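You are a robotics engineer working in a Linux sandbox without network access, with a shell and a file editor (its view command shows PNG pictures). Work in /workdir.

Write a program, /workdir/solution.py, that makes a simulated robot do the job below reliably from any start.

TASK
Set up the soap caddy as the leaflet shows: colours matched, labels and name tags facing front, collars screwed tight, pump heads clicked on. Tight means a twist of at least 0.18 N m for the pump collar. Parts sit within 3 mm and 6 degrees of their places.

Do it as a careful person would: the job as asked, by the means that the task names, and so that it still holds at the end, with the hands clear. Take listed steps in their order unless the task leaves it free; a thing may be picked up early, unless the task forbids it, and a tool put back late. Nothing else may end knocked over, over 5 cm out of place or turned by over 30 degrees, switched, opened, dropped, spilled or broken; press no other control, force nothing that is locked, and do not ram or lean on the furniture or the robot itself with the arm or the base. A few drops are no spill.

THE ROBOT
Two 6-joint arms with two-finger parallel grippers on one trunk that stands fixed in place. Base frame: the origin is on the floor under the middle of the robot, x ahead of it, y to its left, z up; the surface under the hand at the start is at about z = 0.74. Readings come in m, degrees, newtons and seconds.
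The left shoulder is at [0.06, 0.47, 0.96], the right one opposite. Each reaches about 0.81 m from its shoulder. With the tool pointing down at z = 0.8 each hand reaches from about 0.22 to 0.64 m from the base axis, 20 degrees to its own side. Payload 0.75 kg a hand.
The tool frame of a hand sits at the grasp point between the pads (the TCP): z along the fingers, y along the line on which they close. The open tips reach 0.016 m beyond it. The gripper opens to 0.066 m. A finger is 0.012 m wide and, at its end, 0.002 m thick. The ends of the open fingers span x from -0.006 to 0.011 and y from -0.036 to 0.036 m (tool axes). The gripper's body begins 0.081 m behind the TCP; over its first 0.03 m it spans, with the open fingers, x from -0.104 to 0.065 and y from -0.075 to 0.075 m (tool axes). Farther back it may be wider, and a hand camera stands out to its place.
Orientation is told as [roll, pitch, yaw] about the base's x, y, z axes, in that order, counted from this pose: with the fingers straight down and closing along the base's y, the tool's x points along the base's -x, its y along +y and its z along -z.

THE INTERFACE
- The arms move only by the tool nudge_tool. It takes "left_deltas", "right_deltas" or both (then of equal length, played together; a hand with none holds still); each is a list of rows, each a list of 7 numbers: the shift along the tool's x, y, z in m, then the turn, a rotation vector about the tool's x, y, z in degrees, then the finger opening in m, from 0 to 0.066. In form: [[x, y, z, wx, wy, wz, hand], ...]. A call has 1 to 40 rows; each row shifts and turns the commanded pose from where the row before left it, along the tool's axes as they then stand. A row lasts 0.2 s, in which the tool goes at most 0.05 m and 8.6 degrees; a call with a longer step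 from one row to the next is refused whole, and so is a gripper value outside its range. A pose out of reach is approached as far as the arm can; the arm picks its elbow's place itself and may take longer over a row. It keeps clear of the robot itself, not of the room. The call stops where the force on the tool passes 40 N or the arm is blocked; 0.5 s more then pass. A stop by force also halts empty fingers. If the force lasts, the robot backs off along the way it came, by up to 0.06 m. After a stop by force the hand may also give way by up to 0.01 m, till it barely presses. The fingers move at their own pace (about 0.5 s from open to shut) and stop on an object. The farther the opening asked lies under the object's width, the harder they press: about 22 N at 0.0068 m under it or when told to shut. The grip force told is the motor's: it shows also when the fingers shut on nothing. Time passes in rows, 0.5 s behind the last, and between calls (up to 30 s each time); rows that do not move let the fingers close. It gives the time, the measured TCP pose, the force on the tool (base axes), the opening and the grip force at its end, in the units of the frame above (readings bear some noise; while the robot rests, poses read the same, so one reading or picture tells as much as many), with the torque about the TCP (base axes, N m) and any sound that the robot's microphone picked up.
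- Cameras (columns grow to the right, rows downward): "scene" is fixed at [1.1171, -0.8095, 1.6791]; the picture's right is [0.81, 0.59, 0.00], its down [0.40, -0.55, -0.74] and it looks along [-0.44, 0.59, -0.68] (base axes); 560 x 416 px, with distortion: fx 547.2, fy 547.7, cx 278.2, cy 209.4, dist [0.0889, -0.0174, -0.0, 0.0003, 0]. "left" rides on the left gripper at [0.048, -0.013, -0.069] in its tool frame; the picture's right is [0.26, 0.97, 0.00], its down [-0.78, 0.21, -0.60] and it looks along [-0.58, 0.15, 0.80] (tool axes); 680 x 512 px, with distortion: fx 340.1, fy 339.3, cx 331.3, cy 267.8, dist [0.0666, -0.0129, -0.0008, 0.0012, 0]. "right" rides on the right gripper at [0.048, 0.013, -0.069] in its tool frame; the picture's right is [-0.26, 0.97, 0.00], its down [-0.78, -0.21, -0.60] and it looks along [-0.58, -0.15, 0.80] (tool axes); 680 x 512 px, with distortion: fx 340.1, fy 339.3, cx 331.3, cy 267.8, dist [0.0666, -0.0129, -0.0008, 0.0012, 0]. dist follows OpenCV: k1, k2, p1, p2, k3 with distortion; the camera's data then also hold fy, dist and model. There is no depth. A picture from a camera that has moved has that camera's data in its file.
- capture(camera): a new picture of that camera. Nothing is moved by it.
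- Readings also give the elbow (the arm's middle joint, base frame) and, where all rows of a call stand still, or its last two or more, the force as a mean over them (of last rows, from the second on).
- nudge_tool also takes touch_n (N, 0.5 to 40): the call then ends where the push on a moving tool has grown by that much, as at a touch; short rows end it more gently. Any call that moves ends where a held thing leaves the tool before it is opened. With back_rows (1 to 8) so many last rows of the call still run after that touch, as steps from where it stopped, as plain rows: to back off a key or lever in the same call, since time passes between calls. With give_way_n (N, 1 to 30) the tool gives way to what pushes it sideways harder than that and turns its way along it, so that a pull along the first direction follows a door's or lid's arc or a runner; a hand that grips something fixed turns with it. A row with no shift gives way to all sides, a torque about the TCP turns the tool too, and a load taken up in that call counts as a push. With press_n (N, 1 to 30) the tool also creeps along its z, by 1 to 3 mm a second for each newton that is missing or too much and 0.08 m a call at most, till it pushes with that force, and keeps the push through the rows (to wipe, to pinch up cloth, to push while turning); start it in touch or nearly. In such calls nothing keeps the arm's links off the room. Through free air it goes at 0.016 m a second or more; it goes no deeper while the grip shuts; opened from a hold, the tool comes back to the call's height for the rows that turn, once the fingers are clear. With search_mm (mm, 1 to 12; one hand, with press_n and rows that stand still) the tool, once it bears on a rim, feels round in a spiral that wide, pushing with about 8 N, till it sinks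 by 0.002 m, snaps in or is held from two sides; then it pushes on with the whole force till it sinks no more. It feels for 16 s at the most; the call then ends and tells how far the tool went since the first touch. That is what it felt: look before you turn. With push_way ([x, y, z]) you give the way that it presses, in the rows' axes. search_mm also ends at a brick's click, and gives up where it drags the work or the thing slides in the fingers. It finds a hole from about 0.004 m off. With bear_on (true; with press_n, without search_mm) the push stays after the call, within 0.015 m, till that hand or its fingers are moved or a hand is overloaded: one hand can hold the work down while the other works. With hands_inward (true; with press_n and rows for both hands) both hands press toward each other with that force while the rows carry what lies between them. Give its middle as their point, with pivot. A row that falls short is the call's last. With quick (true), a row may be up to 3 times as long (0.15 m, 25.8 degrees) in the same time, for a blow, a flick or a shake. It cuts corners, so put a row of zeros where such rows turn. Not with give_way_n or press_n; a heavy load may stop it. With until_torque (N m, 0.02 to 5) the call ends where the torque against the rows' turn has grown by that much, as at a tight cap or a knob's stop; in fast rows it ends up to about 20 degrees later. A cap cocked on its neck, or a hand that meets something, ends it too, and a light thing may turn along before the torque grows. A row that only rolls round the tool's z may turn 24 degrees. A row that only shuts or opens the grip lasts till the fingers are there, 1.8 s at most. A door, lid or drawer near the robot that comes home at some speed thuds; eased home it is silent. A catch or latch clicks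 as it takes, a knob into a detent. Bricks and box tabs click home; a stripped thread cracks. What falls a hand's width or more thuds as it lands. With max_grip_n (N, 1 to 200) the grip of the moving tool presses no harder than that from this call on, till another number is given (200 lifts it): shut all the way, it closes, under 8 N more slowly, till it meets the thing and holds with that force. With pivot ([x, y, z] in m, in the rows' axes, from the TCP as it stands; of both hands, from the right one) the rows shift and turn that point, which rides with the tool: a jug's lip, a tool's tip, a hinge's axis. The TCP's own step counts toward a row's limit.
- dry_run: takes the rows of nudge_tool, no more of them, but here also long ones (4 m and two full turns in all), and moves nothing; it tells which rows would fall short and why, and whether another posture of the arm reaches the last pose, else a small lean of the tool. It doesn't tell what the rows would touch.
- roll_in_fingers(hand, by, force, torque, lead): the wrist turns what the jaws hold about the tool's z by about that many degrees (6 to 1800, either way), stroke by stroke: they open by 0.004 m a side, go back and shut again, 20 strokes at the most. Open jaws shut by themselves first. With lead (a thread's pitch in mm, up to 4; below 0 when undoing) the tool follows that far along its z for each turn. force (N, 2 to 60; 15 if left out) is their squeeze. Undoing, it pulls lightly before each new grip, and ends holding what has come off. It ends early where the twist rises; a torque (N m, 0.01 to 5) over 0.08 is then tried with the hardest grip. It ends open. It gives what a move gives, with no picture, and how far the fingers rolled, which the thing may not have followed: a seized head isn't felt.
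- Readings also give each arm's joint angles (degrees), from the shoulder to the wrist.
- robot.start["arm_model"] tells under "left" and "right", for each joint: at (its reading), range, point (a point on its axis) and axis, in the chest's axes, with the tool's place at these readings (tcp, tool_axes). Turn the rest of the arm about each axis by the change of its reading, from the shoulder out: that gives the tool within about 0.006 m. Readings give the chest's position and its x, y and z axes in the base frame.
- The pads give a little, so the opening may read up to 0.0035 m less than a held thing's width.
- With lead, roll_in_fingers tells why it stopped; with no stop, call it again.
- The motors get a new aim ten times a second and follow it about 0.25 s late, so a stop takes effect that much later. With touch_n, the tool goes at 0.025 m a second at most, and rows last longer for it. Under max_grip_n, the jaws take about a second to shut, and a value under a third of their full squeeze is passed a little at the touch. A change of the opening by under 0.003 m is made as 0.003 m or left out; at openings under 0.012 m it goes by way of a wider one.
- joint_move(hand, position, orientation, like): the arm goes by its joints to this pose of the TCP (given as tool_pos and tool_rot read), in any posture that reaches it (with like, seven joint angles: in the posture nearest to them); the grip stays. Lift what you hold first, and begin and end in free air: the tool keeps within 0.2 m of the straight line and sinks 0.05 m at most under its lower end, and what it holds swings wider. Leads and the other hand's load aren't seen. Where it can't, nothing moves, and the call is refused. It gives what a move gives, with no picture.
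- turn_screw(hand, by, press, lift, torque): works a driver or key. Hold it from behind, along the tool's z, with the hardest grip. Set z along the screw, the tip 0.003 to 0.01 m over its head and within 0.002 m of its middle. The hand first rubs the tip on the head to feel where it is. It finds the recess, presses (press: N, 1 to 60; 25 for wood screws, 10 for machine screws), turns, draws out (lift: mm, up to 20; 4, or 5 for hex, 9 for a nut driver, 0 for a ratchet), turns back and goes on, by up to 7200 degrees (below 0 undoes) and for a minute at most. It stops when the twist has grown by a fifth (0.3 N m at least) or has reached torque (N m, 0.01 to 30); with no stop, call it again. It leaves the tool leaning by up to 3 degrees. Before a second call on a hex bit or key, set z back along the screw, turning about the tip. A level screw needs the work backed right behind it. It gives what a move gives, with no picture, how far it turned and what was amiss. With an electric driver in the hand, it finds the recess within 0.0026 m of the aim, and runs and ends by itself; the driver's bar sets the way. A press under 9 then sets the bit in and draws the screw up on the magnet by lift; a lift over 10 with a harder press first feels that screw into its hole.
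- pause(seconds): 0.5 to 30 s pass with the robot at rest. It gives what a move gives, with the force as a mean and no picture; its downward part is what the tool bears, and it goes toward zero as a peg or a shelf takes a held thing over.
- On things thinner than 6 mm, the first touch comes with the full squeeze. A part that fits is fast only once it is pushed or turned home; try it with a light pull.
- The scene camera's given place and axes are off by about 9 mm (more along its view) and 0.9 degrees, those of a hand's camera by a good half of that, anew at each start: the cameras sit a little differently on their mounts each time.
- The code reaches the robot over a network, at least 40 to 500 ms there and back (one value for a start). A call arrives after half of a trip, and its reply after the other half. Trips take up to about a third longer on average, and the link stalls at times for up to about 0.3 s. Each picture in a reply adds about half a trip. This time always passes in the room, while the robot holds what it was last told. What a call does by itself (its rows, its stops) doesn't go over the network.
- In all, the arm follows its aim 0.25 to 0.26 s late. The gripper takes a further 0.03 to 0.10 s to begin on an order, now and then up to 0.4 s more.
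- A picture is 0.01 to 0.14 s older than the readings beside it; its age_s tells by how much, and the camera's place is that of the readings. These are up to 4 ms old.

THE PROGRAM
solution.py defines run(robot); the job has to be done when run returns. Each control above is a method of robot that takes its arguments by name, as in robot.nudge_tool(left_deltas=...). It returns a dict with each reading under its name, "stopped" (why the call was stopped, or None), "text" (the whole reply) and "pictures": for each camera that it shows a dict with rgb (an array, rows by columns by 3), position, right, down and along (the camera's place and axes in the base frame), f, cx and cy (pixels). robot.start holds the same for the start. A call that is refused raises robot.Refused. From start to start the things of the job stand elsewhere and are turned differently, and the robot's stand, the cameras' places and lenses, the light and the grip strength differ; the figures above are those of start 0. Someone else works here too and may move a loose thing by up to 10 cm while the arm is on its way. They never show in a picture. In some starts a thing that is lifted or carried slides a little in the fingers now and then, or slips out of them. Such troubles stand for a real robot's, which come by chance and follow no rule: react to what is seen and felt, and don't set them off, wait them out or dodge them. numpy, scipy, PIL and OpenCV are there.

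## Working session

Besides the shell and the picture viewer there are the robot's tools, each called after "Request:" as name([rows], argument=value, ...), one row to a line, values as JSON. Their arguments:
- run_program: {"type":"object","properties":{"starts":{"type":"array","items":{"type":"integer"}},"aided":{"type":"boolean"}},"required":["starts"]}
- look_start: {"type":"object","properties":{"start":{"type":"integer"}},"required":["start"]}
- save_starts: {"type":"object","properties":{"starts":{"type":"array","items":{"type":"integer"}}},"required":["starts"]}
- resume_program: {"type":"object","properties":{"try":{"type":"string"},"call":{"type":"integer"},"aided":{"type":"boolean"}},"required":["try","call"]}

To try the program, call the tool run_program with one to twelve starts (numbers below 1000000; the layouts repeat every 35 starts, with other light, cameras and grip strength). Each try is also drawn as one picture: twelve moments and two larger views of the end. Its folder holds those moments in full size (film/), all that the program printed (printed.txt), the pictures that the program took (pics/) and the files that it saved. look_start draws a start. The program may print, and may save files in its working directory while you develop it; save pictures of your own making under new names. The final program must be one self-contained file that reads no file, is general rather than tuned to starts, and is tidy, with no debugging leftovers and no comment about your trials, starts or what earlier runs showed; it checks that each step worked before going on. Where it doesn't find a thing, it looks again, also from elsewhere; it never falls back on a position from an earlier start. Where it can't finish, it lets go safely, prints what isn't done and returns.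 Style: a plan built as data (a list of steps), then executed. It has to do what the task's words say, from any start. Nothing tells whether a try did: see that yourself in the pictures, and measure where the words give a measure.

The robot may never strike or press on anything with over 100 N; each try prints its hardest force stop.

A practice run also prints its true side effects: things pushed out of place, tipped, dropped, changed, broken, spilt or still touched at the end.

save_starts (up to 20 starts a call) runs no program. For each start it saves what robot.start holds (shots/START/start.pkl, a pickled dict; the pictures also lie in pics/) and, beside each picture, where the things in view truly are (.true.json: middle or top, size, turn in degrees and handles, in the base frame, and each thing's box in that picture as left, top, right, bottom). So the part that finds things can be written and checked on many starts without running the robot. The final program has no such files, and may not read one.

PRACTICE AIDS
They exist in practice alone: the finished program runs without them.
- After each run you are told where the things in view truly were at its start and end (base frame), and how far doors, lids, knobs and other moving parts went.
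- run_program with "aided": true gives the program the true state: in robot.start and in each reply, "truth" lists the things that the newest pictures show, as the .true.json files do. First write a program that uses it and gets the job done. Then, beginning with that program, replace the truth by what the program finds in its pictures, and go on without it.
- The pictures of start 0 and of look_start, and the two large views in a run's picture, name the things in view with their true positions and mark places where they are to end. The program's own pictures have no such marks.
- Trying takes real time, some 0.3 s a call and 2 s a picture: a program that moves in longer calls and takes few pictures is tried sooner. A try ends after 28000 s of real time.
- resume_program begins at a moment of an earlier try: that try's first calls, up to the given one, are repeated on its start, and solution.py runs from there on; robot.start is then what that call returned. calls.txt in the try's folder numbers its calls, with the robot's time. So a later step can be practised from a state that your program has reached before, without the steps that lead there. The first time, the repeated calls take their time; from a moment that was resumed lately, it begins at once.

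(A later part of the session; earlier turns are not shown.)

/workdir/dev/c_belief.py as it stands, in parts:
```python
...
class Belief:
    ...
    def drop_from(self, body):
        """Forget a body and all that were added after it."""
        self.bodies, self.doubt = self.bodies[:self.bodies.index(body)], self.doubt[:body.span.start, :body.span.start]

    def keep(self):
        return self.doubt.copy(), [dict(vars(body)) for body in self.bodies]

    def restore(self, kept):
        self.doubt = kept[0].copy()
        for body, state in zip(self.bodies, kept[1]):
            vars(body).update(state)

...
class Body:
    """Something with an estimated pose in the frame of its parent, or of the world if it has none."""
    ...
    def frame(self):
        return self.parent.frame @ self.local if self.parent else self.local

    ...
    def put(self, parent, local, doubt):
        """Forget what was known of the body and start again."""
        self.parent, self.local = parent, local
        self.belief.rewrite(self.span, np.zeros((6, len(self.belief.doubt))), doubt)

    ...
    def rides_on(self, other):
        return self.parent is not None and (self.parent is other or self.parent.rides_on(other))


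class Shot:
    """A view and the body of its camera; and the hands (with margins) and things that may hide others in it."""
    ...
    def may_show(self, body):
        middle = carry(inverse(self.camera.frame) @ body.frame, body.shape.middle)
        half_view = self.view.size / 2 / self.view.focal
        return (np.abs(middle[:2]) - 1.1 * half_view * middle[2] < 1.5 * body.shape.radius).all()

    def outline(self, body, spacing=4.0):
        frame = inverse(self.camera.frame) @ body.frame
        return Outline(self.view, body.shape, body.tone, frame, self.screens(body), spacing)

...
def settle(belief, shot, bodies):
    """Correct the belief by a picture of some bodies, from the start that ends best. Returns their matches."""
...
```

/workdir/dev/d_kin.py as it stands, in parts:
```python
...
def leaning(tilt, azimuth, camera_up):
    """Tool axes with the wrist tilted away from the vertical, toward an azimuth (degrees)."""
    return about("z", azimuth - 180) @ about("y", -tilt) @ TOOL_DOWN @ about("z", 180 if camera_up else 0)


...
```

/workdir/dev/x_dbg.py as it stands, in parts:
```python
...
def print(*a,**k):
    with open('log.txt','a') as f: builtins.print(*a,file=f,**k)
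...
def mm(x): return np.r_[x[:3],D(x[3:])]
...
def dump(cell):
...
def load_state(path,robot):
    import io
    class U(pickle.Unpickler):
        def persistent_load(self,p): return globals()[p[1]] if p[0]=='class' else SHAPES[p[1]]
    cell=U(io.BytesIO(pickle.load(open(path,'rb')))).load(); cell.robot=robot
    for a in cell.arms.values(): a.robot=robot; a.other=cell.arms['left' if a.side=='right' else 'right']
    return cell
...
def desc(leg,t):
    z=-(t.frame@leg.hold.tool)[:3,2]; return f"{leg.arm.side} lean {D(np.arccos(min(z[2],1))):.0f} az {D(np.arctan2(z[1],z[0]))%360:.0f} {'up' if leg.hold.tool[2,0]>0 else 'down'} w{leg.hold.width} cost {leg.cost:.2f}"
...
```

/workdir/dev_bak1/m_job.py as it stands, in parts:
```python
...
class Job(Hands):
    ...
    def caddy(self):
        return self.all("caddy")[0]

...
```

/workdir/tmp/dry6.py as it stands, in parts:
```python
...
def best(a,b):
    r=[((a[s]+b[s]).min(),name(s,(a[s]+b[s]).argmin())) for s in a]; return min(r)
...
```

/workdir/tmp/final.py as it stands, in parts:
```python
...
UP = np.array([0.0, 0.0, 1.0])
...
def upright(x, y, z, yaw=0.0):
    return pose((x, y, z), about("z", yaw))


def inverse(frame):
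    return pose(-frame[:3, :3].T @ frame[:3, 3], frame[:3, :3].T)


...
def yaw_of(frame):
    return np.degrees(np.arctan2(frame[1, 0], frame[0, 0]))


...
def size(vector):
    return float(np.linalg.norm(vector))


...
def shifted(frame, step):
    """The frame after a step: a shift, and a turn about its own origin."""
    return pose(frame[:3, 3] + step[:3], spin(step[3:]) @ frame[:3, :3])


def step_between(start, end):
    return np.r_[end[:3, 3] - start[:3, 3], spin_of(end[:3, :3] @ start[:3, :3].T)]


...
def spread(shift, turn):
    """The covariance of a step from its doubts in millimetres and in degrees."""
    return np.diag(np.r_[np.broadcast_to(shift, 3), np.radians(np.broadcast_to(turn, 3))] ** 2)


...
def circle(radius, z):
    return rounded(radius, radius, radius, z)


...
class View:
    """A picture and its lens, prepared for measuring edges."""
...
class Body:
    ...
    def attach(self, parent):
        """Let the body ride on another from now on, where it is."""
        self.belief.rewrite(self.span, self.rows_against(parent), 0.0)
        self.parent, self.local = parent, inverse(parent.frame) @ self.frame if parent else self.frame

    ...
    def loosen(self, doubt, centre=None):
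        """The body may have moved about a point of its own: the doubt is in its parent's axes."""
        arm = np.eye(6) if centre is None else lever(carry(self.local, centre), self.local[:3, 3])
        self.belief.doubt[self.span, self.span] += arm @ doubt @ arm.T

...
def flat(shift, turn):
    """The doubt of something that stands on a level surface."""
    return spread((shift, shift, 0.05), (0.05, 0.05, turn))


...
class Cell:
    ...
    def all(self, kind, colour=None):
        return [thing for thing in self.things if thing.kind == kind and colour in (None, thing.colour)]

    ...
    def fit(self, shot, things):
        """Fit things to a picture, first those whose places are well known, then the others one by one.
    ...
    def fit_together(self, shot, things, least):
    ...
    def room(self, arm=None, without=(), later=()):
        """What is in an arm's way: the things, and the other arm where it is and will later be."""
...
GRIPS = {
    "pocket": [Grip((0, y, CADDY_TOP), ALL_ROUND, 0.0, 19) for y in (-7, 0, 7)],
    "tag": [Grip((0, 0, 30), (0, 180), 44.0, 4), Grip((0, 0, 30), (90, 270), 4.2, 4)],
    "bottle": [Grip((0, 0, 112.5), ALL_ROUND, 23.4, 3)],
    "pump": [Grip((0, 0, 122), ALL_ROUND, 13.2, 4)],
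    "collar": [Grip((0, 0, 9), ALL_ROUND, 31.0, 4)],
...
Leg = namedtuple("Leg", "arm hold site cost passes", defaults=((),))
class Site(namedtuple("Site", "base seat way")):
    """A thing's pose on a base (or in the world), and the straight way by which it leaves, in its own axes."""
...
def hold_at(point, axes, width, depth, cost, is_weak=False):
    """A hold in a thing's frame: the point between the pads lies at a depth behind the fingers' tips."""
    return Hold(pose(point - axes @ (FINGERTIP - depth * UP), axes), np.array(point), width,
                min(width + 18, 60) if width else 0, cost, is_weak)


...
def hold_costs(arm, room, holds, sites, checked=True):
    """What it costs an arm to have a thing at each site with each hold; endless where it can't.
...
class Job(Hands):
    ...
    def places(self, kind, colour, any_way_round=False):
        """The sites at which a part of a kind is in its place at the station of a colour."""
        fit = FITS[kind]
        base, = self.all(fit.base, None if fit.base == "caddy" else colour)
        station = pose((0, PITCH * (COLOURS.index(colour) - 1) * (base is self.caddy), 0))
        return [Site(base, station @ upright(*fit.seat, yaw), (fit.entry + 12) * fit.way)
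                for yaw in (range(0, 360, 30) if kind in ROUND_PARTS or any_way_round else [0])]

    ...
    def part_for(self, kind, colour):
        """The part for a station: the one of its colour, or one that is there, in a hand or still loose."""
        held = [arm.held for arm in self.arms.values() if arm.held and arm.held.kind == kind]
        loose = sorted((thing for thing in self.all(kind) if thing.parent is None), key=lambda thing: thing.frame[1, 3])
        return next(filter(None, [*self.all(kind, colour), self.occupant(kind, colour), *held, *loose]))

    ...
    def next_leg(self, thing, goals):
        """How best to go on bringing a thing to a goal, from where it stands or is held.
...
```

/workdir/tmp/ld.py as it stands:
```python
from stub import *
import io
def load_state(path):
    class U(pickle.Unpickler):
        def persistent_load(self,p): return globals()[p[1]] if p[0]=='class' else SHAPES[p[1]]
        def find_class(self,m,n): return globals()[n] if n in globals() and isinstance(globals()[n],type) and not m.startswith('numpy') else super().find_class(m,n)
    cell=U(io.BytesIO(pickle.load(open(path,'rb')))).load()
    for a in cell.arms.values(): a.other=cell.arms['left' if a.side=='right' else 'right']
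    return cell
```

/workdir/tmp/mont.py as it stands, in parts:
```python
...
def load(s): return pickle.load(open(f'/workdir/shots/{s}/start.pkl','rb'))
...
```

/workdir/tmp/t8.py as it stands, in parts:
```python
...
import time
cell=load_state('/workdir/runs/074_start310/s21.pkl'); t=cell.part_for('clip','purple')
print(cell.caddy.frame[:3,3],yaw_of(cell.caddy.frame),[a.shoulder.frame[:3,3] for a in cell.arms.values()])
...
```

View /workdir/tmp/a.png

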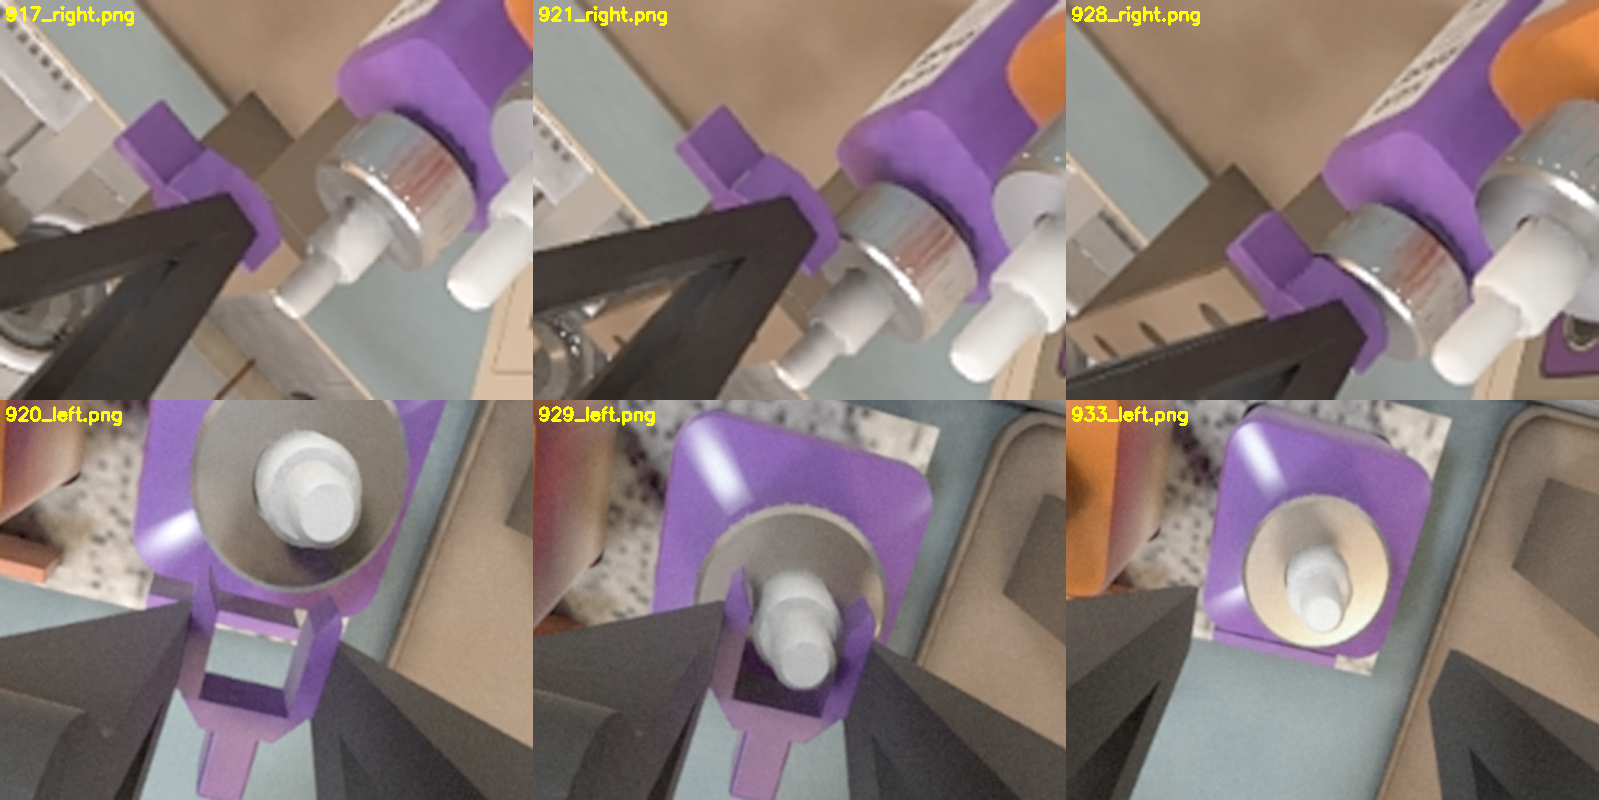

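```bash
cd /workdir/tmp; sed -n '/^def pixel_modes/,$p' ../dev/c_belief.py; cat > t9.py <<'EOF'
from lk import *
run='076_start1010'
def pic(n):
    f=f'/workdir/runs/{run}/pics/{n}'; d=json.load(open(f+'.json')); d['rgb']=np.array(Image.open(f+'.png'))[...,:3]; return d
cell=load_state('/workdir/runs/074_start310/s21.pkl'); B=cell.belief
print('stand',cell.stand.frame[:3,3],yaw_of(cell.stand.frame))
K=cell.stand.frame
cell.caddy.put(None,K@upright(464+10,164.3,740,-2),flat(0.1,0.1)); cell.caddy.local=upright(*cell.caddy.local[:2,3],0,yaw_of(cell.caddy.local))
pb,=cell.all('bottle','purple'); clip,=cell.all('clip','purple'); clip.lost=True
for t in cell.things:
    if t.kind=='bottle': t.put(cell.caddy,cell.places('bottle',t.colour)[0].seat,flat(.3,.5))
k0=B.keep()
for side,names in(('right',('921_right','928_right')),('left',('920_left','929_left'))):
  for n in names:
    v=View(pic(n)); best=None; rng=np.random.default_rng(0)
    for i in range(14):
        B.restore(k0)
        cam=Body(B,None,K@v.stated@shifted(np.eye(4),np.r_[rng.normal(size=3)*4,np.radians(rng.normal(size=3)*1.5)]*(i>0)),spread(8,2)); sh=Shot(v,cam,[],cell.things)
        ts=[t for t in cell.things if not t.lost and t.kind!='holder' and sh.may_show(t) and len(sh.outline(t))>=12 and not t.rides_on(pb) and t is not pb] if side=='right' else [t for t in cell.things if not t.lost and t.kind!='holder' and sh.may_show(t) and len(sh.outline(t))>=12]
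        m=settle(B,sh,ts); sc=sum(m[t]*len(sh.outline(t)) for t in ts)
        if best is None or sc>best[0]: best=(sc,cam.frame.copy(),{str(t):round(m[t],2) for t in ts})
        B.drop_from(cam)
    print(n,round(best[0]),mm(step_between(K@v.stated,best[1])),best[2],flush=True)
    pickle.dump(best[1],open(f'cam_{n}.pkl','wb'))
EOF
time python3 t9.py
```

```text
def pixel_modes(belief, outlines):
    """The ways in which the belief lets outlines move, largest first: their sizes in pixels, and for one
    standard deviation of each the shifts of the pixels and the step of the belief."""
    rows = np.vstack([moves for _, moves in outlines])
    cross = belief.doubt @ rows.T
    values, vectors = np.linalg.eigh(rows @ cross)
    values, vectors = values[values > 1e-10], vectors[:, values > 1e-10]
    root = vectors * np.sqrt(values)
    shifts = [outline.flow @ root[6 * k:6 * k + 6] for k, (outline, _) in enumerate(outlines)]
    flat = np.vstack(shifts).reshape(-1, len(values))
    powers, modes = np.linalg.eigh(2 * flat.T @ flat / len(flat))
    modes = modes[:, ::-1]
    return (np.sqrt(np.abs(powers[::-1])), [shift @ modes for shift in shifts],
            cross @ (vectors / np.sqrt(values)) @ modes)


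def search(belief, shot, bodies):
    """Steps of the belief that lay the bodies' outlines on the picture, from a coarse grid: the best one,
    and if the grid is wide the next best peaks too. There are none if the doubt is too small to need them."""
    outlines = shot.outlines(bodies, 9.0 if len(bodies) > 1 else 5.0)
    sizes, shifts, steps = pixel_modes(belief, outlines) if outlines else (np.zeros(0), None, None)
    sizes = np.array([each for each, least in zip(sizes, (1.5, 1.5, 1.5, 4)) if each > least])
    if not len(sizes):
        return []
    pitch = max(3.0, (np.prod(6 * sizes) / (8000 if len(sizes) < 4 else 50000)) ** (1 / len(sizes)))
    axes = [np.arange(-int(3 * s / pitch), int(3 * s / pitch) + 1) * pitch / s for s in sizes]
    grid = np.stack(np.meshgrid(*axes), -1).reshape(-1, len(sizes))
    grid = grid[(grid ** 2).sum(1) < 11]

    def scores(points):
        return sum(outline.scores(outline.pixels + np.einsum("nim,gm->gni", shift[..., :len(sizes)], points),
                                  2.0 if pitch < 5 else 3.0) for (outline, _), shift in zip(outlines, shifts))

    score = np.concatenate([scores(part) for part in np.array_split(grid, len(grid) // 8000 + 1)])
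    score, peaks = score * (1 - 0.015 * (grid ** 2).sum(1)), []
    while len(peaks) < min(len(grid) / 600, 8) and score.max() > -1:
        peaks.append(grid[score.argmax()])
        score[np.linalg.norm((grid - peaks[-1]) * sizes, axis=1) < 12] = -1
    return [steps[:, :len(sizes)] @ peak for peak in peaks]


def adjust(belief, shot, bodies, widths, start=None):
    """Correct the belief till the bodies' outlines lie on the picture's edges.

    widths: how far off an edge may be, in pixels, round by round; start: a first step to begin from.
    """
    moved = np.zeros(len(belief.doubt)) if start is None else start
    belief.correct(moved)
    for width in widths:
        outlines = shot.outlines(bodies, 4.0 if width < 3 else 7.0)
        if not outlines:
            return
        peaks = [outline.peaks(int(2.5 * width + 2)) for outline, _ in outlines]
        rows = np.vstack([moves for _, moves in outlines])
        cross = belief.doubt @ rows.T
        prior, so_far = rows @ cross, rows @ moved
        step = np.zeros(len(rows))
        for _ in range(5):
            normals, pulls = [], []
            for (outline, _), (offsets, weights), own in zip(outlines, peaks, step.reshape(-1, 6)):
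                miss = offsets - (outline.pull @ own)[:, None]
                share = weights * np.exp(-0.5 * (miss / width) ** 2)
                share /= (share.sum(1, keepdims=True) + 0.15) * 3 * width ** 2
                normals.append(outline.pull.T @ (outline.pull * share.sum(1)[:, None]))
                pulls.append(outline.pull.T @ (share * offsets).sum(1))
            normal = block_diag(*normals)
            force = np.linalg.solve(np.eye(len(rows)) + normal @ prior, np.concatenate(pulls) + normal @ so_far)
            step = prior @ force - so_far
        belief.correct(cross @ force - moved)
        moved = cross @ force
    belief.doubt -= cross @ np.linalg.solve(2 * np.eye(len(rows)) + normal @ prior, normal @ cross.T)
    belief.doubt = (belief.doubt + belief.doubt.T) / 2


def settle(belief, shot, bodies):
    """Correct the belief by a picture of some bodies, from the start that ends best. Returns their matches."""
    kept, fits = belief.keep(), []
    for start in search(belief, shot, bodies) or [None]:
        belief.restore(kept)
        adjust(belief, shot, bodies, (2.5, 1.6, 1.2, 1) if start is None else (5, 3, 2, 1.4, 1), start)
        outlines = [shot.outline(body) for body in bodies]
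        matches = [outline.match() for outline in outlines]
        fits.append((np.average(matches, weights=[len(each) + 1 for each in outlines]), matches, belief.keep()))
    _, matches, best = max(fits, key=lambda fit: fit[0])
    belief.restore(best)
    return dict(zip(bodies, matches))
stand [-518.738 -158.303 -740.816] 0.4197748869325356
921_right 752 [ 0.889 -0.841  2.649  3.034 -0.481 -1.886] {'tray': 0.35, 'leaflet': 0.99, 'rack': 0.5, 'pump': 0.87, 'caddy': 0.81, 'teal bottle': 0.79, 'orange bottle': 0.54, 'teal tag': 1.0, 'orange tag': 0.89, 'purple tag': 0.9, 'head': 0.03, 'collar': 0.57}
928_right 758 [ 1.246 -0.639  2.421  2.998 -0.435 -1.838] {'tray': 0.44, 'leaflet': 1.0, 'rack': 0.51, 'pump': 0.93, 'caddy': 0.86, 'teal bottle': 0.77, 'orange bottle': 0.53, 'teal tag': 0.33, 'orange tag': 0.92, 'purple tag': 0.88, 'head': 0.03, 'collar': 0.55}
920_left 860 [-0.751 -5.763  3.172  3.736 -1.873 -0.995] {'tray': 0.21, 'leaflet': 0.48, 'rack': 0.12, 'pump': 0.29, 'caddy': 0.69, 'teal bottle': 1.0, 'orange bottle': 0.55, 'purple bottle': 0.84, 'teal tag': 0.97, 'orange tag': 0.97, 'purple tag': 0.78, 'head': 0.07, 'collar': 0.73}
929_left 727 [  0.384 -12.544   6.31    6.83   -1.475  -0.829] {'tray': 0.39, 'leaflet': 0.85, 'rack': 0.7, 'pump': 0.64, 'caddy': 0.63, 'teal bottle': 0.0, 'orange bottle': 0.8, 'purple bottle': 0.17, 'teal tag': 0.23, 'orange tag': 0.05, 'head': 0.05, 'collar': 0.37}
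real	2m32.168s
user	3m58.577s
sys	0m5.343s
```

```bash
cd /workdir; grep -n "^def fine" -A16 dev/x_dbg.py; for f in runs/07[0-5]_start*/log.txt runs/069_start*/log.txt; do awk -v f=$(basename $(dirname $f)) '/^STEP/{s=$2} /look .* held2/{n=$2} /ease \[/{print f,s,n,$0}' $f; done | grep -a "B([^)]* t[1-9]" | sed 's/ \+/ /g' | cut -c1-200 | head -70; cat runs/07[0-5]_start*/log.txt runs/069_start*/log.txt | grep -a -c "ease \["
```

```text
120:def fine(cell,b):
121-    if not YAWS or not cell.robot.start.get('truth'): return ''
122-    old=cell.robot.truth; cell.robot.capture(camera='scene'); T=cell.robot.truth; cell.robot.truth=old
123-    P=[(carry(inverse(cell.K),1000*np.array(u['centre'])),u) for u in T]; B=[(p,u) for p,u in P if u['name']==NAME['bottle']]
124-    if not B: return ''
125-    q,v=min(B,key=lambda x:size((x[0]-b.frame[:3,3])[:2])); out=[f"FINE B({q[0]:.1f},{q[1]:.1f} t{v['tilt']})"]
126-    for k in ('clip','head'):
127-        for p,u in P:
128-            if u['name']==NAME[k] and size((p-q)[:2])<35:
129-                d=p-about('z',u['yaw']-90-yaw_of(cell.K))@MID[k]-q+(0,0,59.5); out.append(f"{k[0]}({d[0]:.1f},{d[1]:.1f},{d[2]:.0f} y{u['yaw']-v['yaw']:.0f} t{u['tilt']})")
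130-    return ' '.join(out).replace(' t0','')
131-Thing.steps_turned=0
074_start300 29 291 ease [0.75 0.2 ] [0.98 0.52 1.14 0.75 1.2 0.17] [ 0.75 0.2 -0. ] FINE B(-47.3,43.0 t1) c(1.3,1.0,124 y0 t1)
074_start301 27 282 ease [ 0.33 -0.84] [0.24 0.65 1.21 1.01 0.79 1.03] [ 0.33 -0.84 -0. ] FINE B(-51.0,0.2 t1) c(0.3,0.6,124 y-4 t1) h(1.7,1.4,138 y-1 t2)
074_start301 29 294 ease [ 1.17 -0.33] [ 0.4 -0.62 -0.18 1.32 0.9 0.44] [ 1.17 -0.33 -0. ] FINE B(-48.0,72.1 t1) c(0.3,-0.0,124 y1 t1)
074_start301 29 296 ease [-0.29 -0.17] [ 0.29 -0.37 0.16 1.92 0.32 0.4 ] [-0.29 -0.17 -0. ] FINE B(-48.0,72.1 t1) c(0.3,1.0,124 y1 t1)
074_start304 23 245 ease [0.03 1.91] [-0.23 -0.02 1.71 -1.58 -0.66 -0.97] [ 0.03 1.91 -0.21] FINE B(-61.0,-91.8 t1) c(0.3,-1.7,126 y-1 t1)
074_start305 27 284 ease [0.65 0.36] [ 1.31 -0.04 0.48 0.05 -2.35 1.24] [ 0.65 0.36 -0. ] FINE B(-49.7,-38.9 t1) c(0.3,-0.0,124 y-1 t1) h(0.7,-0.5,138 y1 t1)
074_start305 29 296 ease [ 0.74 -1.54] [0.4 0.27 0.08 1.83 0.62 0.48] [ 0.74 -1.54 -0. ] FINE B(-51.3,33.1 t1) c(0.3,1.8,124 y1 t1)
074_start305 29 298 ease [-0.74 -0.68] [0.38 0.42 0.2 2.08 0.18 0.52] [-0.74 -0.68 -0. ] FINE B(-51.3,33.1 t1) c(1.3,0.8,124 y1 t1)
074_start308 29 354 ease [0.5 0.04] [-0.4 0.87 0.93 0.78 0.04 -3.54] [ 0.5 0.04 -0. ] FINE B(-57.2,89.6 t1) c(-0.7,0.6,124 y1 t1) h(-0.3,1.0,138 y-3 t1)
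074_start310 29 344 ease [ 0.53 -0.08] [ 0.04 -0.26 1.88 -0.49 1. -0.94] [ 0.53 -0.08 -0. ] FINE B(-49.6,73.2 t1) c(0.3,0.2,124 y0 t1) h(0.7,0.7,137 y-1 t1)
074_start310 31 352 ease [-0.35 0.75] [-1.02 0.17 0.29 0.08 3.28 -1.28] [-0.35 0.75 -0. ] FINE B(-50.2,1.2 t1) c(1.3,0.0,124 y0 t1) h(0.7,-0.5,137 y-2 t2)
075_start312 21 255 ease [0.86 2.13] [ 1.66 -0.16 1.45 -1.79 -0.28 -0.11] [-0.29 2.12 -0. ] FINE B(-46.5,31.1 t1) c(1.3,-1.1,126 y0)
075_start312 22 287 ease [0.49 1.82] [ 2.66 -0.52 1.54 -0.43 -2.58 0.83] [-1.67 1.81 -0.05] FINE B(-46.3,-40.9 t1) c(2.3,-0.1,126 y0 t2)
075_start313 21 289 ease [1.07 0.68] [-0.03 -0.24 0.62 -0.06 0.95 -0.27] [ 1.07 0.68 -0. ] FINE B(-53.0,73.0 t1) c(0.3,-0.1,124 y-1)
075_start313 22 308 ease [ 0.79 -0.83] [ 0.79 -0.41 3.91 0.76 0.5 2.69] [ 0.79 -0.83 -2.42] FINE B(-49.0,2.0 t1) c(0.4,-0.3,128 y-86 t1)
075_start313 22 310 ease [-0.23 -0.18] [ 0.85 -0.44 0.87 0.25 0.64 1.94] [-0.23 -0.18 -0. ] FINE B(-49.0,1.0 t1) c(1.4,0.7,124 y-87 t2)
075_start313 27 364 ease [1.19 1.56] [ 1.35 -0.14 0.15 -0.65 0.01 0.03] [ 1.19 1.56 -0. ] FINE B(-50.0,0.0 t1) c(1.3,-0.6,124 y3 t1) h(1.7,-0.5,137 y0 t1)
075_start313 27 366 ease [1.28 1.02] [ 1.56 -0.21 0.6 -0.68 0.05 0.2 ] [ 1.28 1.02 -0. ] FINE B(-50.0,1.0 t1) c(1.3,-0.6,124 y3 t1) h(1.7,-0.5,137 y0 t2)
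075_start313 27 368 ease [0.44 0.72] [ 1.75 -0.35 0.83 -0.85 -0.32 0.24] [ 0.44 0.72 -0. ] FINE B(-49.0,1.0 t1) c(1.3,-0.6,124 y3 t1) h(1.7,-0.5,138 y0 t2)
075_start313 29 382 ease [-1.92 1.48] [ 0.44 0.24 0.24 0.21 -0.75 -0.02] [-1.92 1.48 -0. ] FINE B(-51.0,72.0 t1) c(1.3,-0.2,124 y0 t1)
075_start313 29 384 ease [ 0.12 -0.41] [ 0.43 0.32 0.15 0.98 -0.04 -0.03] [ 0.12 -0.41 -0. ] FINE B(-52.0,73.0 t1) c(-0.7,0.8,124 y0 t1)
075_start319 21 219 ease [-0.1 0.14] [ 1.32 1.5 2.54 1.7 -1.23 1.22] [-0.07 -0.86 -1.04] FINE B(-30.1,-98.1 t1) c(1.5,1.3,126 y-270 t1)
075_start319 21 221 ease [-0.15 0.43] [ 1.36 1.15 1.27 1.7 -1.59 1.09] [-0.13 -0.22 -0. ] FINE B(-30.1,-98.1 t1) c(1.5,1.3,124 y-270 t1)
075_start319 29 341 ease [0.6 0.73] [-0.19 0.37 1.81 -0.46 1.54 -1.06] [ 0.6 0.73 -0. ] FINE B(-37.5,46.0 t1) c(2.3,-0.4,124 y0 t1) h(0.7,-0.5,137 y-1 t2)
075_start320 21 192 ease [-1.18 -2.57] [ 0.72 0.72 1.26 2.47 -1.07 0.62] [-1.39 -2.56 -0. ] FINE B(-52.1,76.2 t2) c(2.3,2.1,126 y1 t1)
075_start320 21 194 ease [ 0. -1.29] [ 1.43 0.62 0.45 1.88 -2.31 0.05] [-0.92 -1.24 -0. ] FINE B(-52.2,75.2 t1) c(1.3,1.1,124 y1 t2)
075_start320 23 226 ease [ 4.9 -0.37] [ 7.57 -0.22 2.1 0.32 4.24 -0.39] [ 4.9 -0.37 -0. ] FINE B(-62.1,-68.7 t3) c(5.3,-0.8,126 y0 t1)
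075_start320 23 228 ease [1.08 0.45] [ 7.7 -0.39 1.25 -0.19 3.51 -1.19] [ 1.08 0.45 -0. ] FINE B(-60.1,-68.7 t1) c(7.3,-1.9,124 y0 t2)
075_start320 23 230 ease [1.31 0.23] [ 7.78 -0.58 1.27 -0.4 3.79 -0.93] [ 1.31 0.23 -0. ] FINE B(-60.1,-68.7 t1) c(7.3,-0.9,124 y0 t2)
075_start320 25 250 ease [-0.42 -2.28] [-0.28 -2.79 3.15 2.6 0.05 0.2 ] [-0.42 -2.28 -0. ] FINE B(-59.1,-68.7 t1) c(0.3,-0.0,124 y2 t1) h(0.7,-0.0,137 y2 t2)
075_start320 25 252 ease [-2.85 -2.69] [ -0.45 -6.38 7.73 2.96 -0.45 -12.52] [-2.85 -2.69 -0. ] FINE B(-58.1,-69.7 t2) c(1.3,-1.1,124 y3 t2) h(2.7,-2.3,137 y3 t2)
075_start320 25 254 ease [-2.63 0.51] [ -0.52 -4.66 12.32 1.56 -0.33 -12.83] [-2.63 0.51 -0. ] FINE B(-58.1,-70.7 t2) c(1.3,-2.1,124 y3 t2) h(2.7,-3.3,137 y3 t2)
075_start320 25 256 ease [-0.44 0.49] [ -0.51 -4.26 13.42 1.67 0.77 -13.93] [-0.44 0.49 -0. ] FINE B(-59.1,-70.7 t2) c(0.3,-2.1,124 y3 t2) h(0.7,-2.2,137 y3 t2)
075_start321 25 254 ease [ 3.11 -0.6 ] [ 2.92 0.68 13.61 -0.92 0.33 -0.04] [ 3.11 -0.6 -0. ] FINE B(-51.5,-112.2 t1) c(-0.6,0.2,124 y2 t1) h(0.9,1.3,152 y2 t3)
075_start321 25 262 ease [ 1.19 -1.74] [-0.54 -1.93 1.45 0.74 -0.67 0.46] [ 1.19 -1.74 -0. ] FINE B(-50.5,-112.3 t1) c(-0.7,-0.8,124 y2 t1) h(-1.2,-0.3,138 y1 t2)
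075_start321 25 264 ease [-0.58 -2.42] [-1.89 -5.12 3.13 1.02 -1.8 1.18] [-0.58 -2.42 -0. ] FINE B(-50.6,-113.3 t1) c(-0.7,-1.8,124 y1 t1) h(-0.3,-1.6,138 y1 t2)
075_start321 25 266 ease [-1.41 -3.08] [-3.36 -8.37 7.18 1.46 -2.41 1.39] [-1.41 -3.08 -0. ] FINE B(-50.6,-114.3 t2) c(-0.8,-2.8,124 y1 t2) h(-0.4,-3.6,138 y1 t2)
075_start321 25 268 ease [-0.65 -1.32] [-2.37 -9.08 10.77 0.97 -2. 2.02] [-0.65 -1.32 -0. ] FINE B(-50.7,-116.3 t4) c(-0.8,-3.8,124 y2 t4) h(-0.4,-4.6,138 y2 t2)
075_start322 27 247 ease [-0.23 -0.06] [ 0.83 -0.03 3.81 0.72 -1.3 0.21] [-0.23 -0.06 -0. ] FINE B(-43.4,-11.0 t1) c(1.3,0.9,124 y4 t1) h(1.7,-0.3,138 y0 t1)
075_start323 21 262 ease [-0.65 0.75] [ 0.62 -0. 3.72 -7.95 -1.58 -0.66] [-0.65 0.75 -2.22] FINE B(-48.6,-68.9 t1) c(1.5,0.3,126 y-269 t1)
075_start323 21 264 ease [-0.27 0.95] [ 0.72 0.01 3.21 -8.36 -1.33 -0.83] [-0.27 0.95 -1.71] FINE B(-48.6,-69.9 t1) c(1.5,1.3,126 y-269)
075_start323 21 266 ease [-0.89 0.65] [ 0.63 0.76 3.91 -8.07 -2.22 -1.4 ] [-0.88 0.38 -2.41] FINE B(-48.6,-68.9 t1) c(1.5,1.3,126 y-269 t1)
075_start323 21 276 ease [-0.07 0.91] [ 0.55 0.81 3.45 -7.41 -2.1 -1.12] [-0.06 0.61 -1.96] FINE B(-48.6,-69.9 t1) c(0.5,2.3,126 y-269 t1)
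075_start323 21 278 ease [-0.99 0.79] [ 0.62 1.39 2.67 -7.28 -2.79 -1.58] [-0.95 -0.09 -1.18] FINE B(-47.6,-69.9 t1) c(0.4,3.3,124 y-270 t1)
075_start323 23 340 ease [-0.06 -2.95] [ 0.19 1.24 4.11 1.91 0.19 -2.45] [-0.06 -2.95 -2.58] FINE B(-48.5,-67.9 t2) c(1.3,2.0,128 y-3 t1)
075_start323 23 342 ease [-0.21 -2. ] [ 0.41 1.18 3.2 1.87 0.23 -2.54] [-0.21 -2. -1.68] FINE B(-48.6,-68.9 t1) c(1.3,3.0,126 y-3 t1)
075_start323 23 344 ease [ 0.44 -0.33] [ 0.57 1.17 2.89 1.17 0.59 -2.68] [ 0.36 -0.34 -1.39] FINE B(-48.6,-68.9 t1) c(1.3,1.0,126 y-3 t1)
075_start323 27 370 ease [ 1.6 -0.13] [ 0.21 -0.25 0.03 -0.11 -1.81 0.23] [ 1.6 -0.13 -0. ] FINE B(-52.0,2.1 t1) c(-0.7,-0.6,124 y2 t1) h(-1.3,0.1,138 y1 t2)
069_start221 21 221 ease [2.35 3.93] [ 8.01 8.51 1.93 -3.64 1.63 0.44] [ 2.35 3.93 -0. ] FINE B(-53.2,32.1 t3) c(9.9,8.0,126 y61)
069_start221 21 223 ease [2.62 3.31] [ 9.94 9.66 3.94 -4.16 1.94 -0.14] [ 2.62 3.31 -0. ] FINE B(-53.2,33.1 t2) c(10.9,10.0,128 y61)
069_start221 21 225 ease [2.53 2.32] [14.51 9.89 5.15 -3.84 1.76 -0.19] [ 2.53 2.32 -0. ] FINE B(-53.2,34.1 t1) c(15.9,10.0,128 y61)
069_start221 22 265 ease [0.96 1.03] [-0.28 -1.06 1.28 -1.19 -0.51 -1.56] [ 0.96 1.03 -0. ] FINE B(-53.5,-37.9 t1) c(-0.7,-1.9,126 y-2 t1)
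069_start224 25 259 ease [ 0.12 -2.91] [ 0.06 -0.98 2.21 1.93 -0.29 0.4 ] [ 0.12 -2.91 -0. ] FINE B(-48.2,-106.0 t1) c(0.3,1.6,124 y1 t1) h(0.7,0.8,137 y-1)
069_start224 29 291 ease [-1.18 0.71] [ 0.08 0.64 0.22 1.3 -0.57 1.87] [-1.18 0.71 -0. ] FINE B(-53.4,36.0 t1) c(1.3,0.8,124 y0 t1)
069_start224 29 293 ease [-0.93 0.26] [ 0.11 0.73 0.22 1.67 -0.49 1.83] [-0.93 0.26 -0. ] FINE B(-53.4,36.0 t1) c(1.3,0.8,124 y0 t1)
069_start226 27 285 ease [ 1.07 -2.17] [-0.08 -0.13 0.34 1.49 0.62 -0.17] [ 1.07 -2.17 -0. ] FINE B(-54.1,-33.7 t1) c(0.3,1.8,124 y1 t1) h(0.7,1.0,137 y-1 t1)
069_start226 27 287 ease [ 0.81 -1.46] [-0.23 -0.17 0.62 1.5 0.5 -0.2 ] [ 0.81 -1.46 -0. ] FINE B(-54.1,-33.7 t1) c(0.3,0.8,124 y1 t1) h(0.7,-0.0,138 y-1 t1)
069_start226 29 301 ease [ 0.89 -0.72] [0.47 0.53 2.23 0.93 0.8 0.43] [ 0.89 -0.72 -0. ] FINE B(-53.9,37.3 t1) c(2.3,1.1,124 y-2 t1)
069_start226 29 303 ease [ 0.44 -1.32] [0.47 0.25 2.01 1.62 0.66 0.71] [ 0.44 -1.32 -0. ] FINE B(-52.9,38.3 t1) c(1.3,0.1,124 y-2 t1)
069_start226 29 305 ease [-0.36 -0.67] [0.38 0.32 2.42 1.49 0.47 0.61] [-0.36 -0.67 -0. ] FINE B(-52.9,37.3 t1) c(2.3,0.1,124 y-2 t1)
069_start228 27 261 ease [ 0.13 -1.12] [ 0.06 0.3 0.73 0.86 -1.1 1.17] [ 0.13 -1.12 -0. ] FINE B(-50.7,30.1 t1) c(0.3,1.6,124 y5 t1) h(0.7,0.5,138 y0 t1)
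069_start230 21 211 ease [ 0.15 -0.74] [-0.15 0.94 6.02 0.04 -0.64 -0.92] [ 0.15 -0.74 -4.52] FINE B(-51.7,-33.1 t1) c(0.3,1.1,130 y0)
069_start230 22 235 ease [5.3 2.92] [16.43 0.51 1.81 -0.05 2.48 -2.38] [ 5.3 2.92 -0. ] FINE B(-54.7,-35.1 t3) c(14.3,-1.5,126 y-2 t2)
069_start230 23 258 ease [ 1.68 -0.17] [-0.95 0.54 0.44 -0.06 1.21 0.32] [ 1.68 -0.17 -0. ] FINE B(-54.2,-105.1 t1) c(-0.7,0.1,124 y0)
069_start230 27 294 ease [2.03 0.8 ] [ 0.22 -0.34 0.06 -0.23 -0. -0.28] [ 2.03 0.8 -0. ] FINE B(-52.7,-33.1 t1) c(0.3,-0.2,124 y3 t1) h(-0.3,-0.9,138 y5 t4)
069_start230 27 296 ease [2.75 0.24] [-0.03 -0.18 0.5 -0.04 -0.21 0.85] [ 2.75 0.24 -0. ] FINE B(-52.7,-33.1 t1) c(-0.7,-0.2,124 y3 t1) h(-1.3,-0.9,139 y5 t4)
069_start230 27 298 ease [2.26 0.72] [ 0.52 -0.26 0.35 -0.01 -2.83 4.1 ] [ 2.26 0.72 -0. ] FINE B(-52.7,-33.1 t1) c(0.3,-0.3,124 y4 t1) h(-0.3,-0.9,139 y5 t4)
069_start230 29 314 ease [ 0.12 -1.09] [-0.45 0.1 0.33 1.15 0.35 0.76] [ 0.12 -1.09 -0. ] FINE B(-51.3,38.9 t1) c(1.3,1.2,124 y0 t1)
069_start230 29 316 ease [-0.54 -0.31] [-0.42 0.16 0.42 1.23 0.18 0.8 ] [-0.54 -0.31 -0. ] FINE B(-51.3,37.9 t1) c(2.3,1.3,124 y0 t1)
069_start230 30 323 ease [ 0.46 -0.41] [ 0.35 0.67 -0.68 0.35 -1.46 -0.06] [ 0.46 -0.41 -0. ] FINE B(-53.2,-105.1 t1) c(1.3,1.4,124 y5 t1) h(1.7,0.5,138 y-2 t1)
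452
```

```bash
cd /workdir/tmp; cat > t10.py <<'EOF'
from lk import *
run='076_start1010'
def pic(n):
    f=f'/workdir/runs/{run}/pics/{n}'; d=json.load(open(f+'.json')); d['rgb']=np.array(Image.open(f+'.png'))[...,:3]; return d
cell=load_state('/workdir/runs/074_start310/s21.pkl'); B=cell.belief; K=cell.stand.frame
cell.caddy.put(None,K@upright(464+10,164.3,740,-2),flat(0.1,0.1)); cell.caddy.local=upright(*cell.caddy.local[:2,3],0,yaw_of(cell.caddy.local))
pb,=cell.all('bottle','purple'); clip,=cell.all('clip','purple')
for t in cell.things:
    if t.kind=='bottle': t.put(cell.caddy,cell.places('bottle',t.colour)[0].seat,flat(.3,.5))
    if t.kind in('head','tray','rack'): t.lost=True
V={n:View(pic(n)) for n in('921_right','928_right','920_left','929_left')}
C={n:pickle.load(open(f'cam_{n}.pkl','rb')) for n in V}
C['929_left']=C['920_left']@inverse(V['920_left'].stated)@V['929_left'].stated
stack=[t for t in cell.things if t is pb or t.rides_on(pb)]
def ov(sh,name):
    im=sh.view.rgb.copy(); im=cv2.resize(im,None,fx=3,fy=3,interpolation=cv2.INTER_CUBIC)
    for t in cell.things:
        if t.lost or not sh.may_show(t): continue
        for p in sh.outline(t,spacing=3.).pixels: cv2.circle(im,tuple(((p*3+1)*8).astype(int)),10,(0,255,0),-1,cv2.LINE_AA,3)
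    return im[350:850,750:1350,::-1]
ims=[]
for a,b in(('921_right','920_left'),('928_right','929_left')):
    clip.put(pb,upright(26 if a[2]=='1' else 0.6,0,125),spread(0,0)); clip.attach(None)
    if a[2]=='8': B.restore(kk); clip.put(pb,upright(0.6,0,125),spread(0,0)); clip.attach(None)
    else:
        cams={n:Body(B,None,C[n],spread(.5,.15)) for n in V}
    k0=B.keep()
    for mode,sig in(('old',.7),('new',.7),('new',1.2),('new',2)) if a[2]=='8' else (('old',0),):
        B.restore(k0); pb.loosen(spread(0,(sig,sig,0))); out=[]
        for n in(a,b):
            sh=Shot(V[n],cams[n],[],cell.things)
            if mode=='old': m=cell.fit(sh,[t for t in cell.things if t is not clip])
            else:
                m=cell.fit(sh,[t for t in cell.things if t is not clip and t not in stack]); m=cell.fit_together(sh,[t for t in stack if len(sh.outline(t))>=12],.45)
            out.append((n,(124*pb.frame[:2,2]).round(1),{t.kind:(round(m.get(t,-1),2),len(sh.outline(t))) for t in stack})); ims.append(ov(sh,n))
        print(mode,sig,out,flush=True)
    kk=B.keep()
cv2.imwrite('a.png',np.vstack([np.hstack([ims[0],ims[2],ims[6]]),np.hstack([ims[1],ims[3],ims[7]])]))
EOF
time python3 t10.py
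```

```text
old 0 [('921_right', array([ 0.1, -0.1]), {'pump': (0.9, 20), 'bottle': (0.95, 65), 'collar': (0.95, 40)}), ('920_left', array([-0., -0.]), {'pump': (-1, 1), 'bottle': (0.92, 131), 'collar': (0.73, 185)})]
old 0.7 [('928_right', array([-3.6,  0.1]), {'pump': (0.31, 13), 'bottle': (0.96, 65), 'collar': (0.96, 30)}), ('929_left', array([-4.5,  0.4]), {'pump': (1.0, 12), 'bottle': (1.0, 87), 'collar': (0.69, 109)})]
new 0.7 [('928_right', array([-3.6,  0.1]), {'pump': (0.31, 13), 'bottle': (0.69, 65), 'collar': (0.96, 30)}), ('929_left', array([-4.5,  0.4]), {'pump': (1.0, 12), 'bottle': (0.71, 87), 'collar': (0.69, 109)})]
new 1.2 [('928_right', array([-3.8,  0.3]), {'pump': (0.37, 13), 'bottle': (0.71, 65), 'collar': (0.97, 29)}), ('929_left', array([-4.6,  0.4]), {'pump': (1.0, 13), 'bottle': (0.72, 87), 'collar': (0.69, 109)})]
new 2 [('928_right', array([-3.8,  0.3]), {'pump': (0.37, 13), 'bottle': (0.71, 65), 'collar': (0.97, 30)}), ('929_left', array([-4.6,  0.4]), {'pump': (1.0, 13), 'bottle': (0.71, 87), 'collar': (0.68, 109)})]
real	0m5.242s
user	0m9.775s
sys	0m0.116s
```

View /workdir/tmp/a.png

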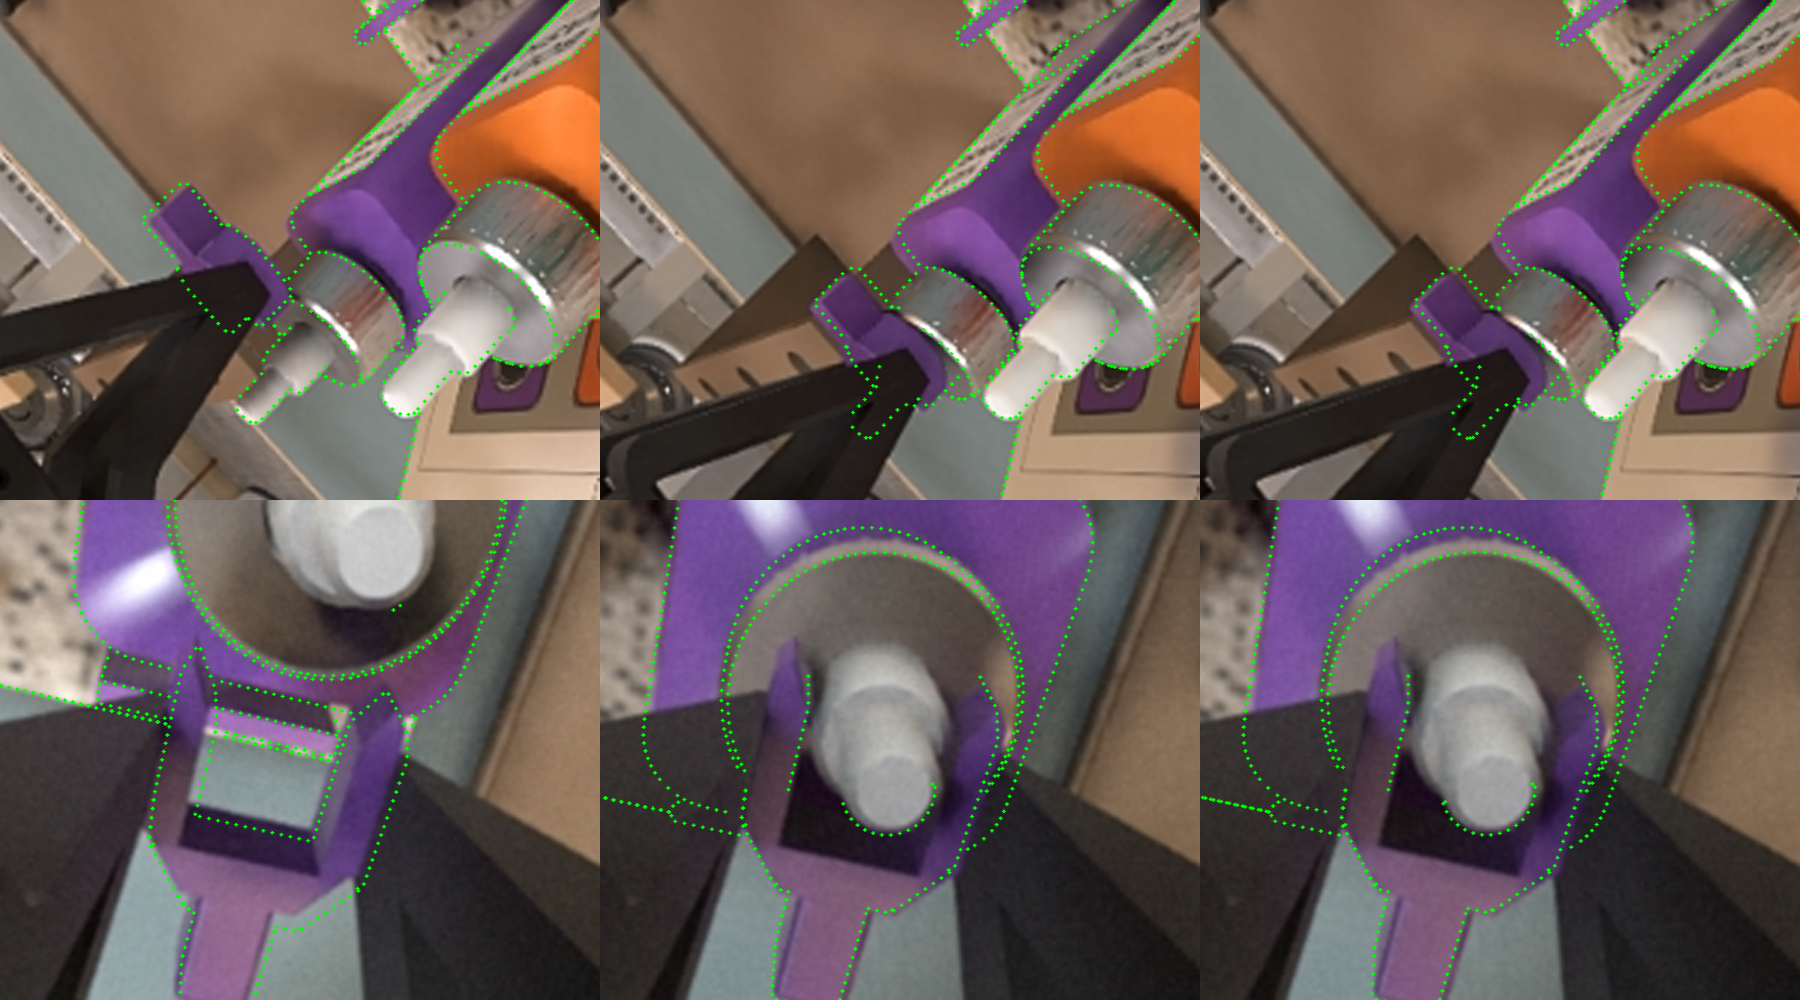

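```bash
cd /workdir/tmp; sed -n '/^def fingers/,$p' ../dev/d_kin.py; cat > t11.py <<'EOF'
from ld import *
cell=load_state('/workdir/runs/074_start308/s21.pkl'); t=cell.part_for('clip','purple'); a=cell.arms['right']
print(t.frame[:3,3],yaw_of(t.frame),a.shoulder.frame[:3,3],size((t.frame-a.shoulder.frame)[:2,3]),[h.frame[:2,3] for h in cell.all('holder')])
f0=t.local
for dx,dy,yaw in((0,0,0),(6,3,16),(12,6,33),(15,10,33),(20,0,0)):
    t.local=f0@upright(dx,dy,0,yaw); room=cell.room(without=[t]); site=Site(None,t.local,40*UP)
    H=[hold_at(point,leaning(lean,az,up),w,d,c) for point,azs,w,d,c in GRIPS['clip'] for az in azs for lean in range(0,73,2) for up in(0,1)]
    c=hold_costs(a,room,H,[site])[0]; cu=hold_costs(a,room,H,[site],False)[0]
    print(dx,dy,yaw,[(desc(Leg(a,H[k],site,c[k]),t)[6:],round(cu[k],1)) for k in np.argsort(c)[:6] if np.isfinite(c[k])])
    l=cell.next_leg(t,cell.places('clip','purple')); print('    now',desc(l,t) if l.arm else None,flush=True)
EOF
time python3 t11.py
```

```text
def fingers(opening, pieces=(BLADE, KNUCKLE)):
    """Both fingers in the tool's frame. A piece lists sections: z, inner and outer y, low and high x."""
    return Shape([[[(x, way * (opening / 2 + y), z)
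                    for x, y in [(high, outer), (0.8 * low, outer), (low, inner), (high, inner)][::way]]
                   for z, inner, outer, low, high in piece] for piece in pieces for way in (1, -1)])


def hand_balls(opening):
    """Balls that cover a hand and the room that it needs: x, y, z in the tool's frame, and the radius."""
    balls = [(x, y, -85, 16) for x in (-11, 4) for y in range(-60, 61, 20)]
    balls += [(55, 10, -79, 15), (55, -10, -79, 15), (35, 0, -100, 20), (-45, 0, -120, 22), (-70, 0, -125, 22),
              (-98, 0, -115, 28), (-5, 0, -112, 32), (0, 0, -145, 30), (0, 0, -175, 30)]
    for z in (14.5, 9, 3, -5, -15, -28, -43, -58):
        inner, outer, low, high = [np.interp(z, *np.array(BLADE)[:, [0, k]].T) for k in (1, 2, 3, 4)]
        radius = (outer - inner) / 2
        balls += [(x, way * (opening + inner + outer) / 2, z, radius) for way in (1, -1)
                  for x in np.linspace(low + 0.6 * radius, high - 0.6 * radius, 3)]
    balls = np.array(balls)
    balls[:, 3] += 1.0 + 0.04 * (FINGERTIP[2] - balls[:, 2])
    return balls


def fit_mount(view, stated, opening):
    """Where a hand's camera truly sits in the tool's frame, from the open fingers that it sees."""
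    belief = Belief()
    blades = Body(belief, None, np.eye(4), spread(0, 0), fingers(opening, [BLADE]), -BRIGHT)
    knuckles = Body(belief, None, np.eye(4), spread(0, 0), fingers(opening, [KNUCKLE]))
    camera = Body(belief, None, stated, spread(6, 0.35))
    shot = Shot(view, camera, [(knuckles, 3.0)])
    outline = shot.outline(blades, spacing=9.0)
    shifts = np.stack(np.meshgrid(*[np.linspace(-most, most, 31) for most in (17, 17, 30)]), -1).reshape(-1, 3)
    score = outline.scores(view.project(outline.seen - shifts[:, None]), 3.0) * (1 - shifts ** 2 @ (4e-4, 4e-4, 1e-4))
    start = np.zeros(len(belief.doubt))
    start[camera.span][:3] = stated[:3, :3] @ shifts[score.argmax()]
    adjust(belief, shot, [blades], (8, 6, 4, 3, 2, 1.5, 1), start)
    return camera.frame, shot.outline(blades).match()
[ 130.729 -206.067    3.948] 0.07691094946214999 [-484.596 -578.91   218.849] 719.469552265791 [array([  55.069, -205.475]), array([  55.189, -376.825]), array([  55.299, -291.037])]
0 0 0 [('.7', np.float64(3.7)), ('.7', np.float64(3.7)), ('.7', np.float64(3.7)), ('.8', np.float64(3.8)), ('.8', np.float64(3.8)), ('.8', np.float64(3.8))]
    now r48d:14.2
6 3 16 [('.3', np.float64(4.3))]
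    now None
12 6 33 []
    now None
15 10 33 []
    now None
20 0 0 []
    now None
real	0m3.501s
user	0m3.415s
sys	0m0.244s
```

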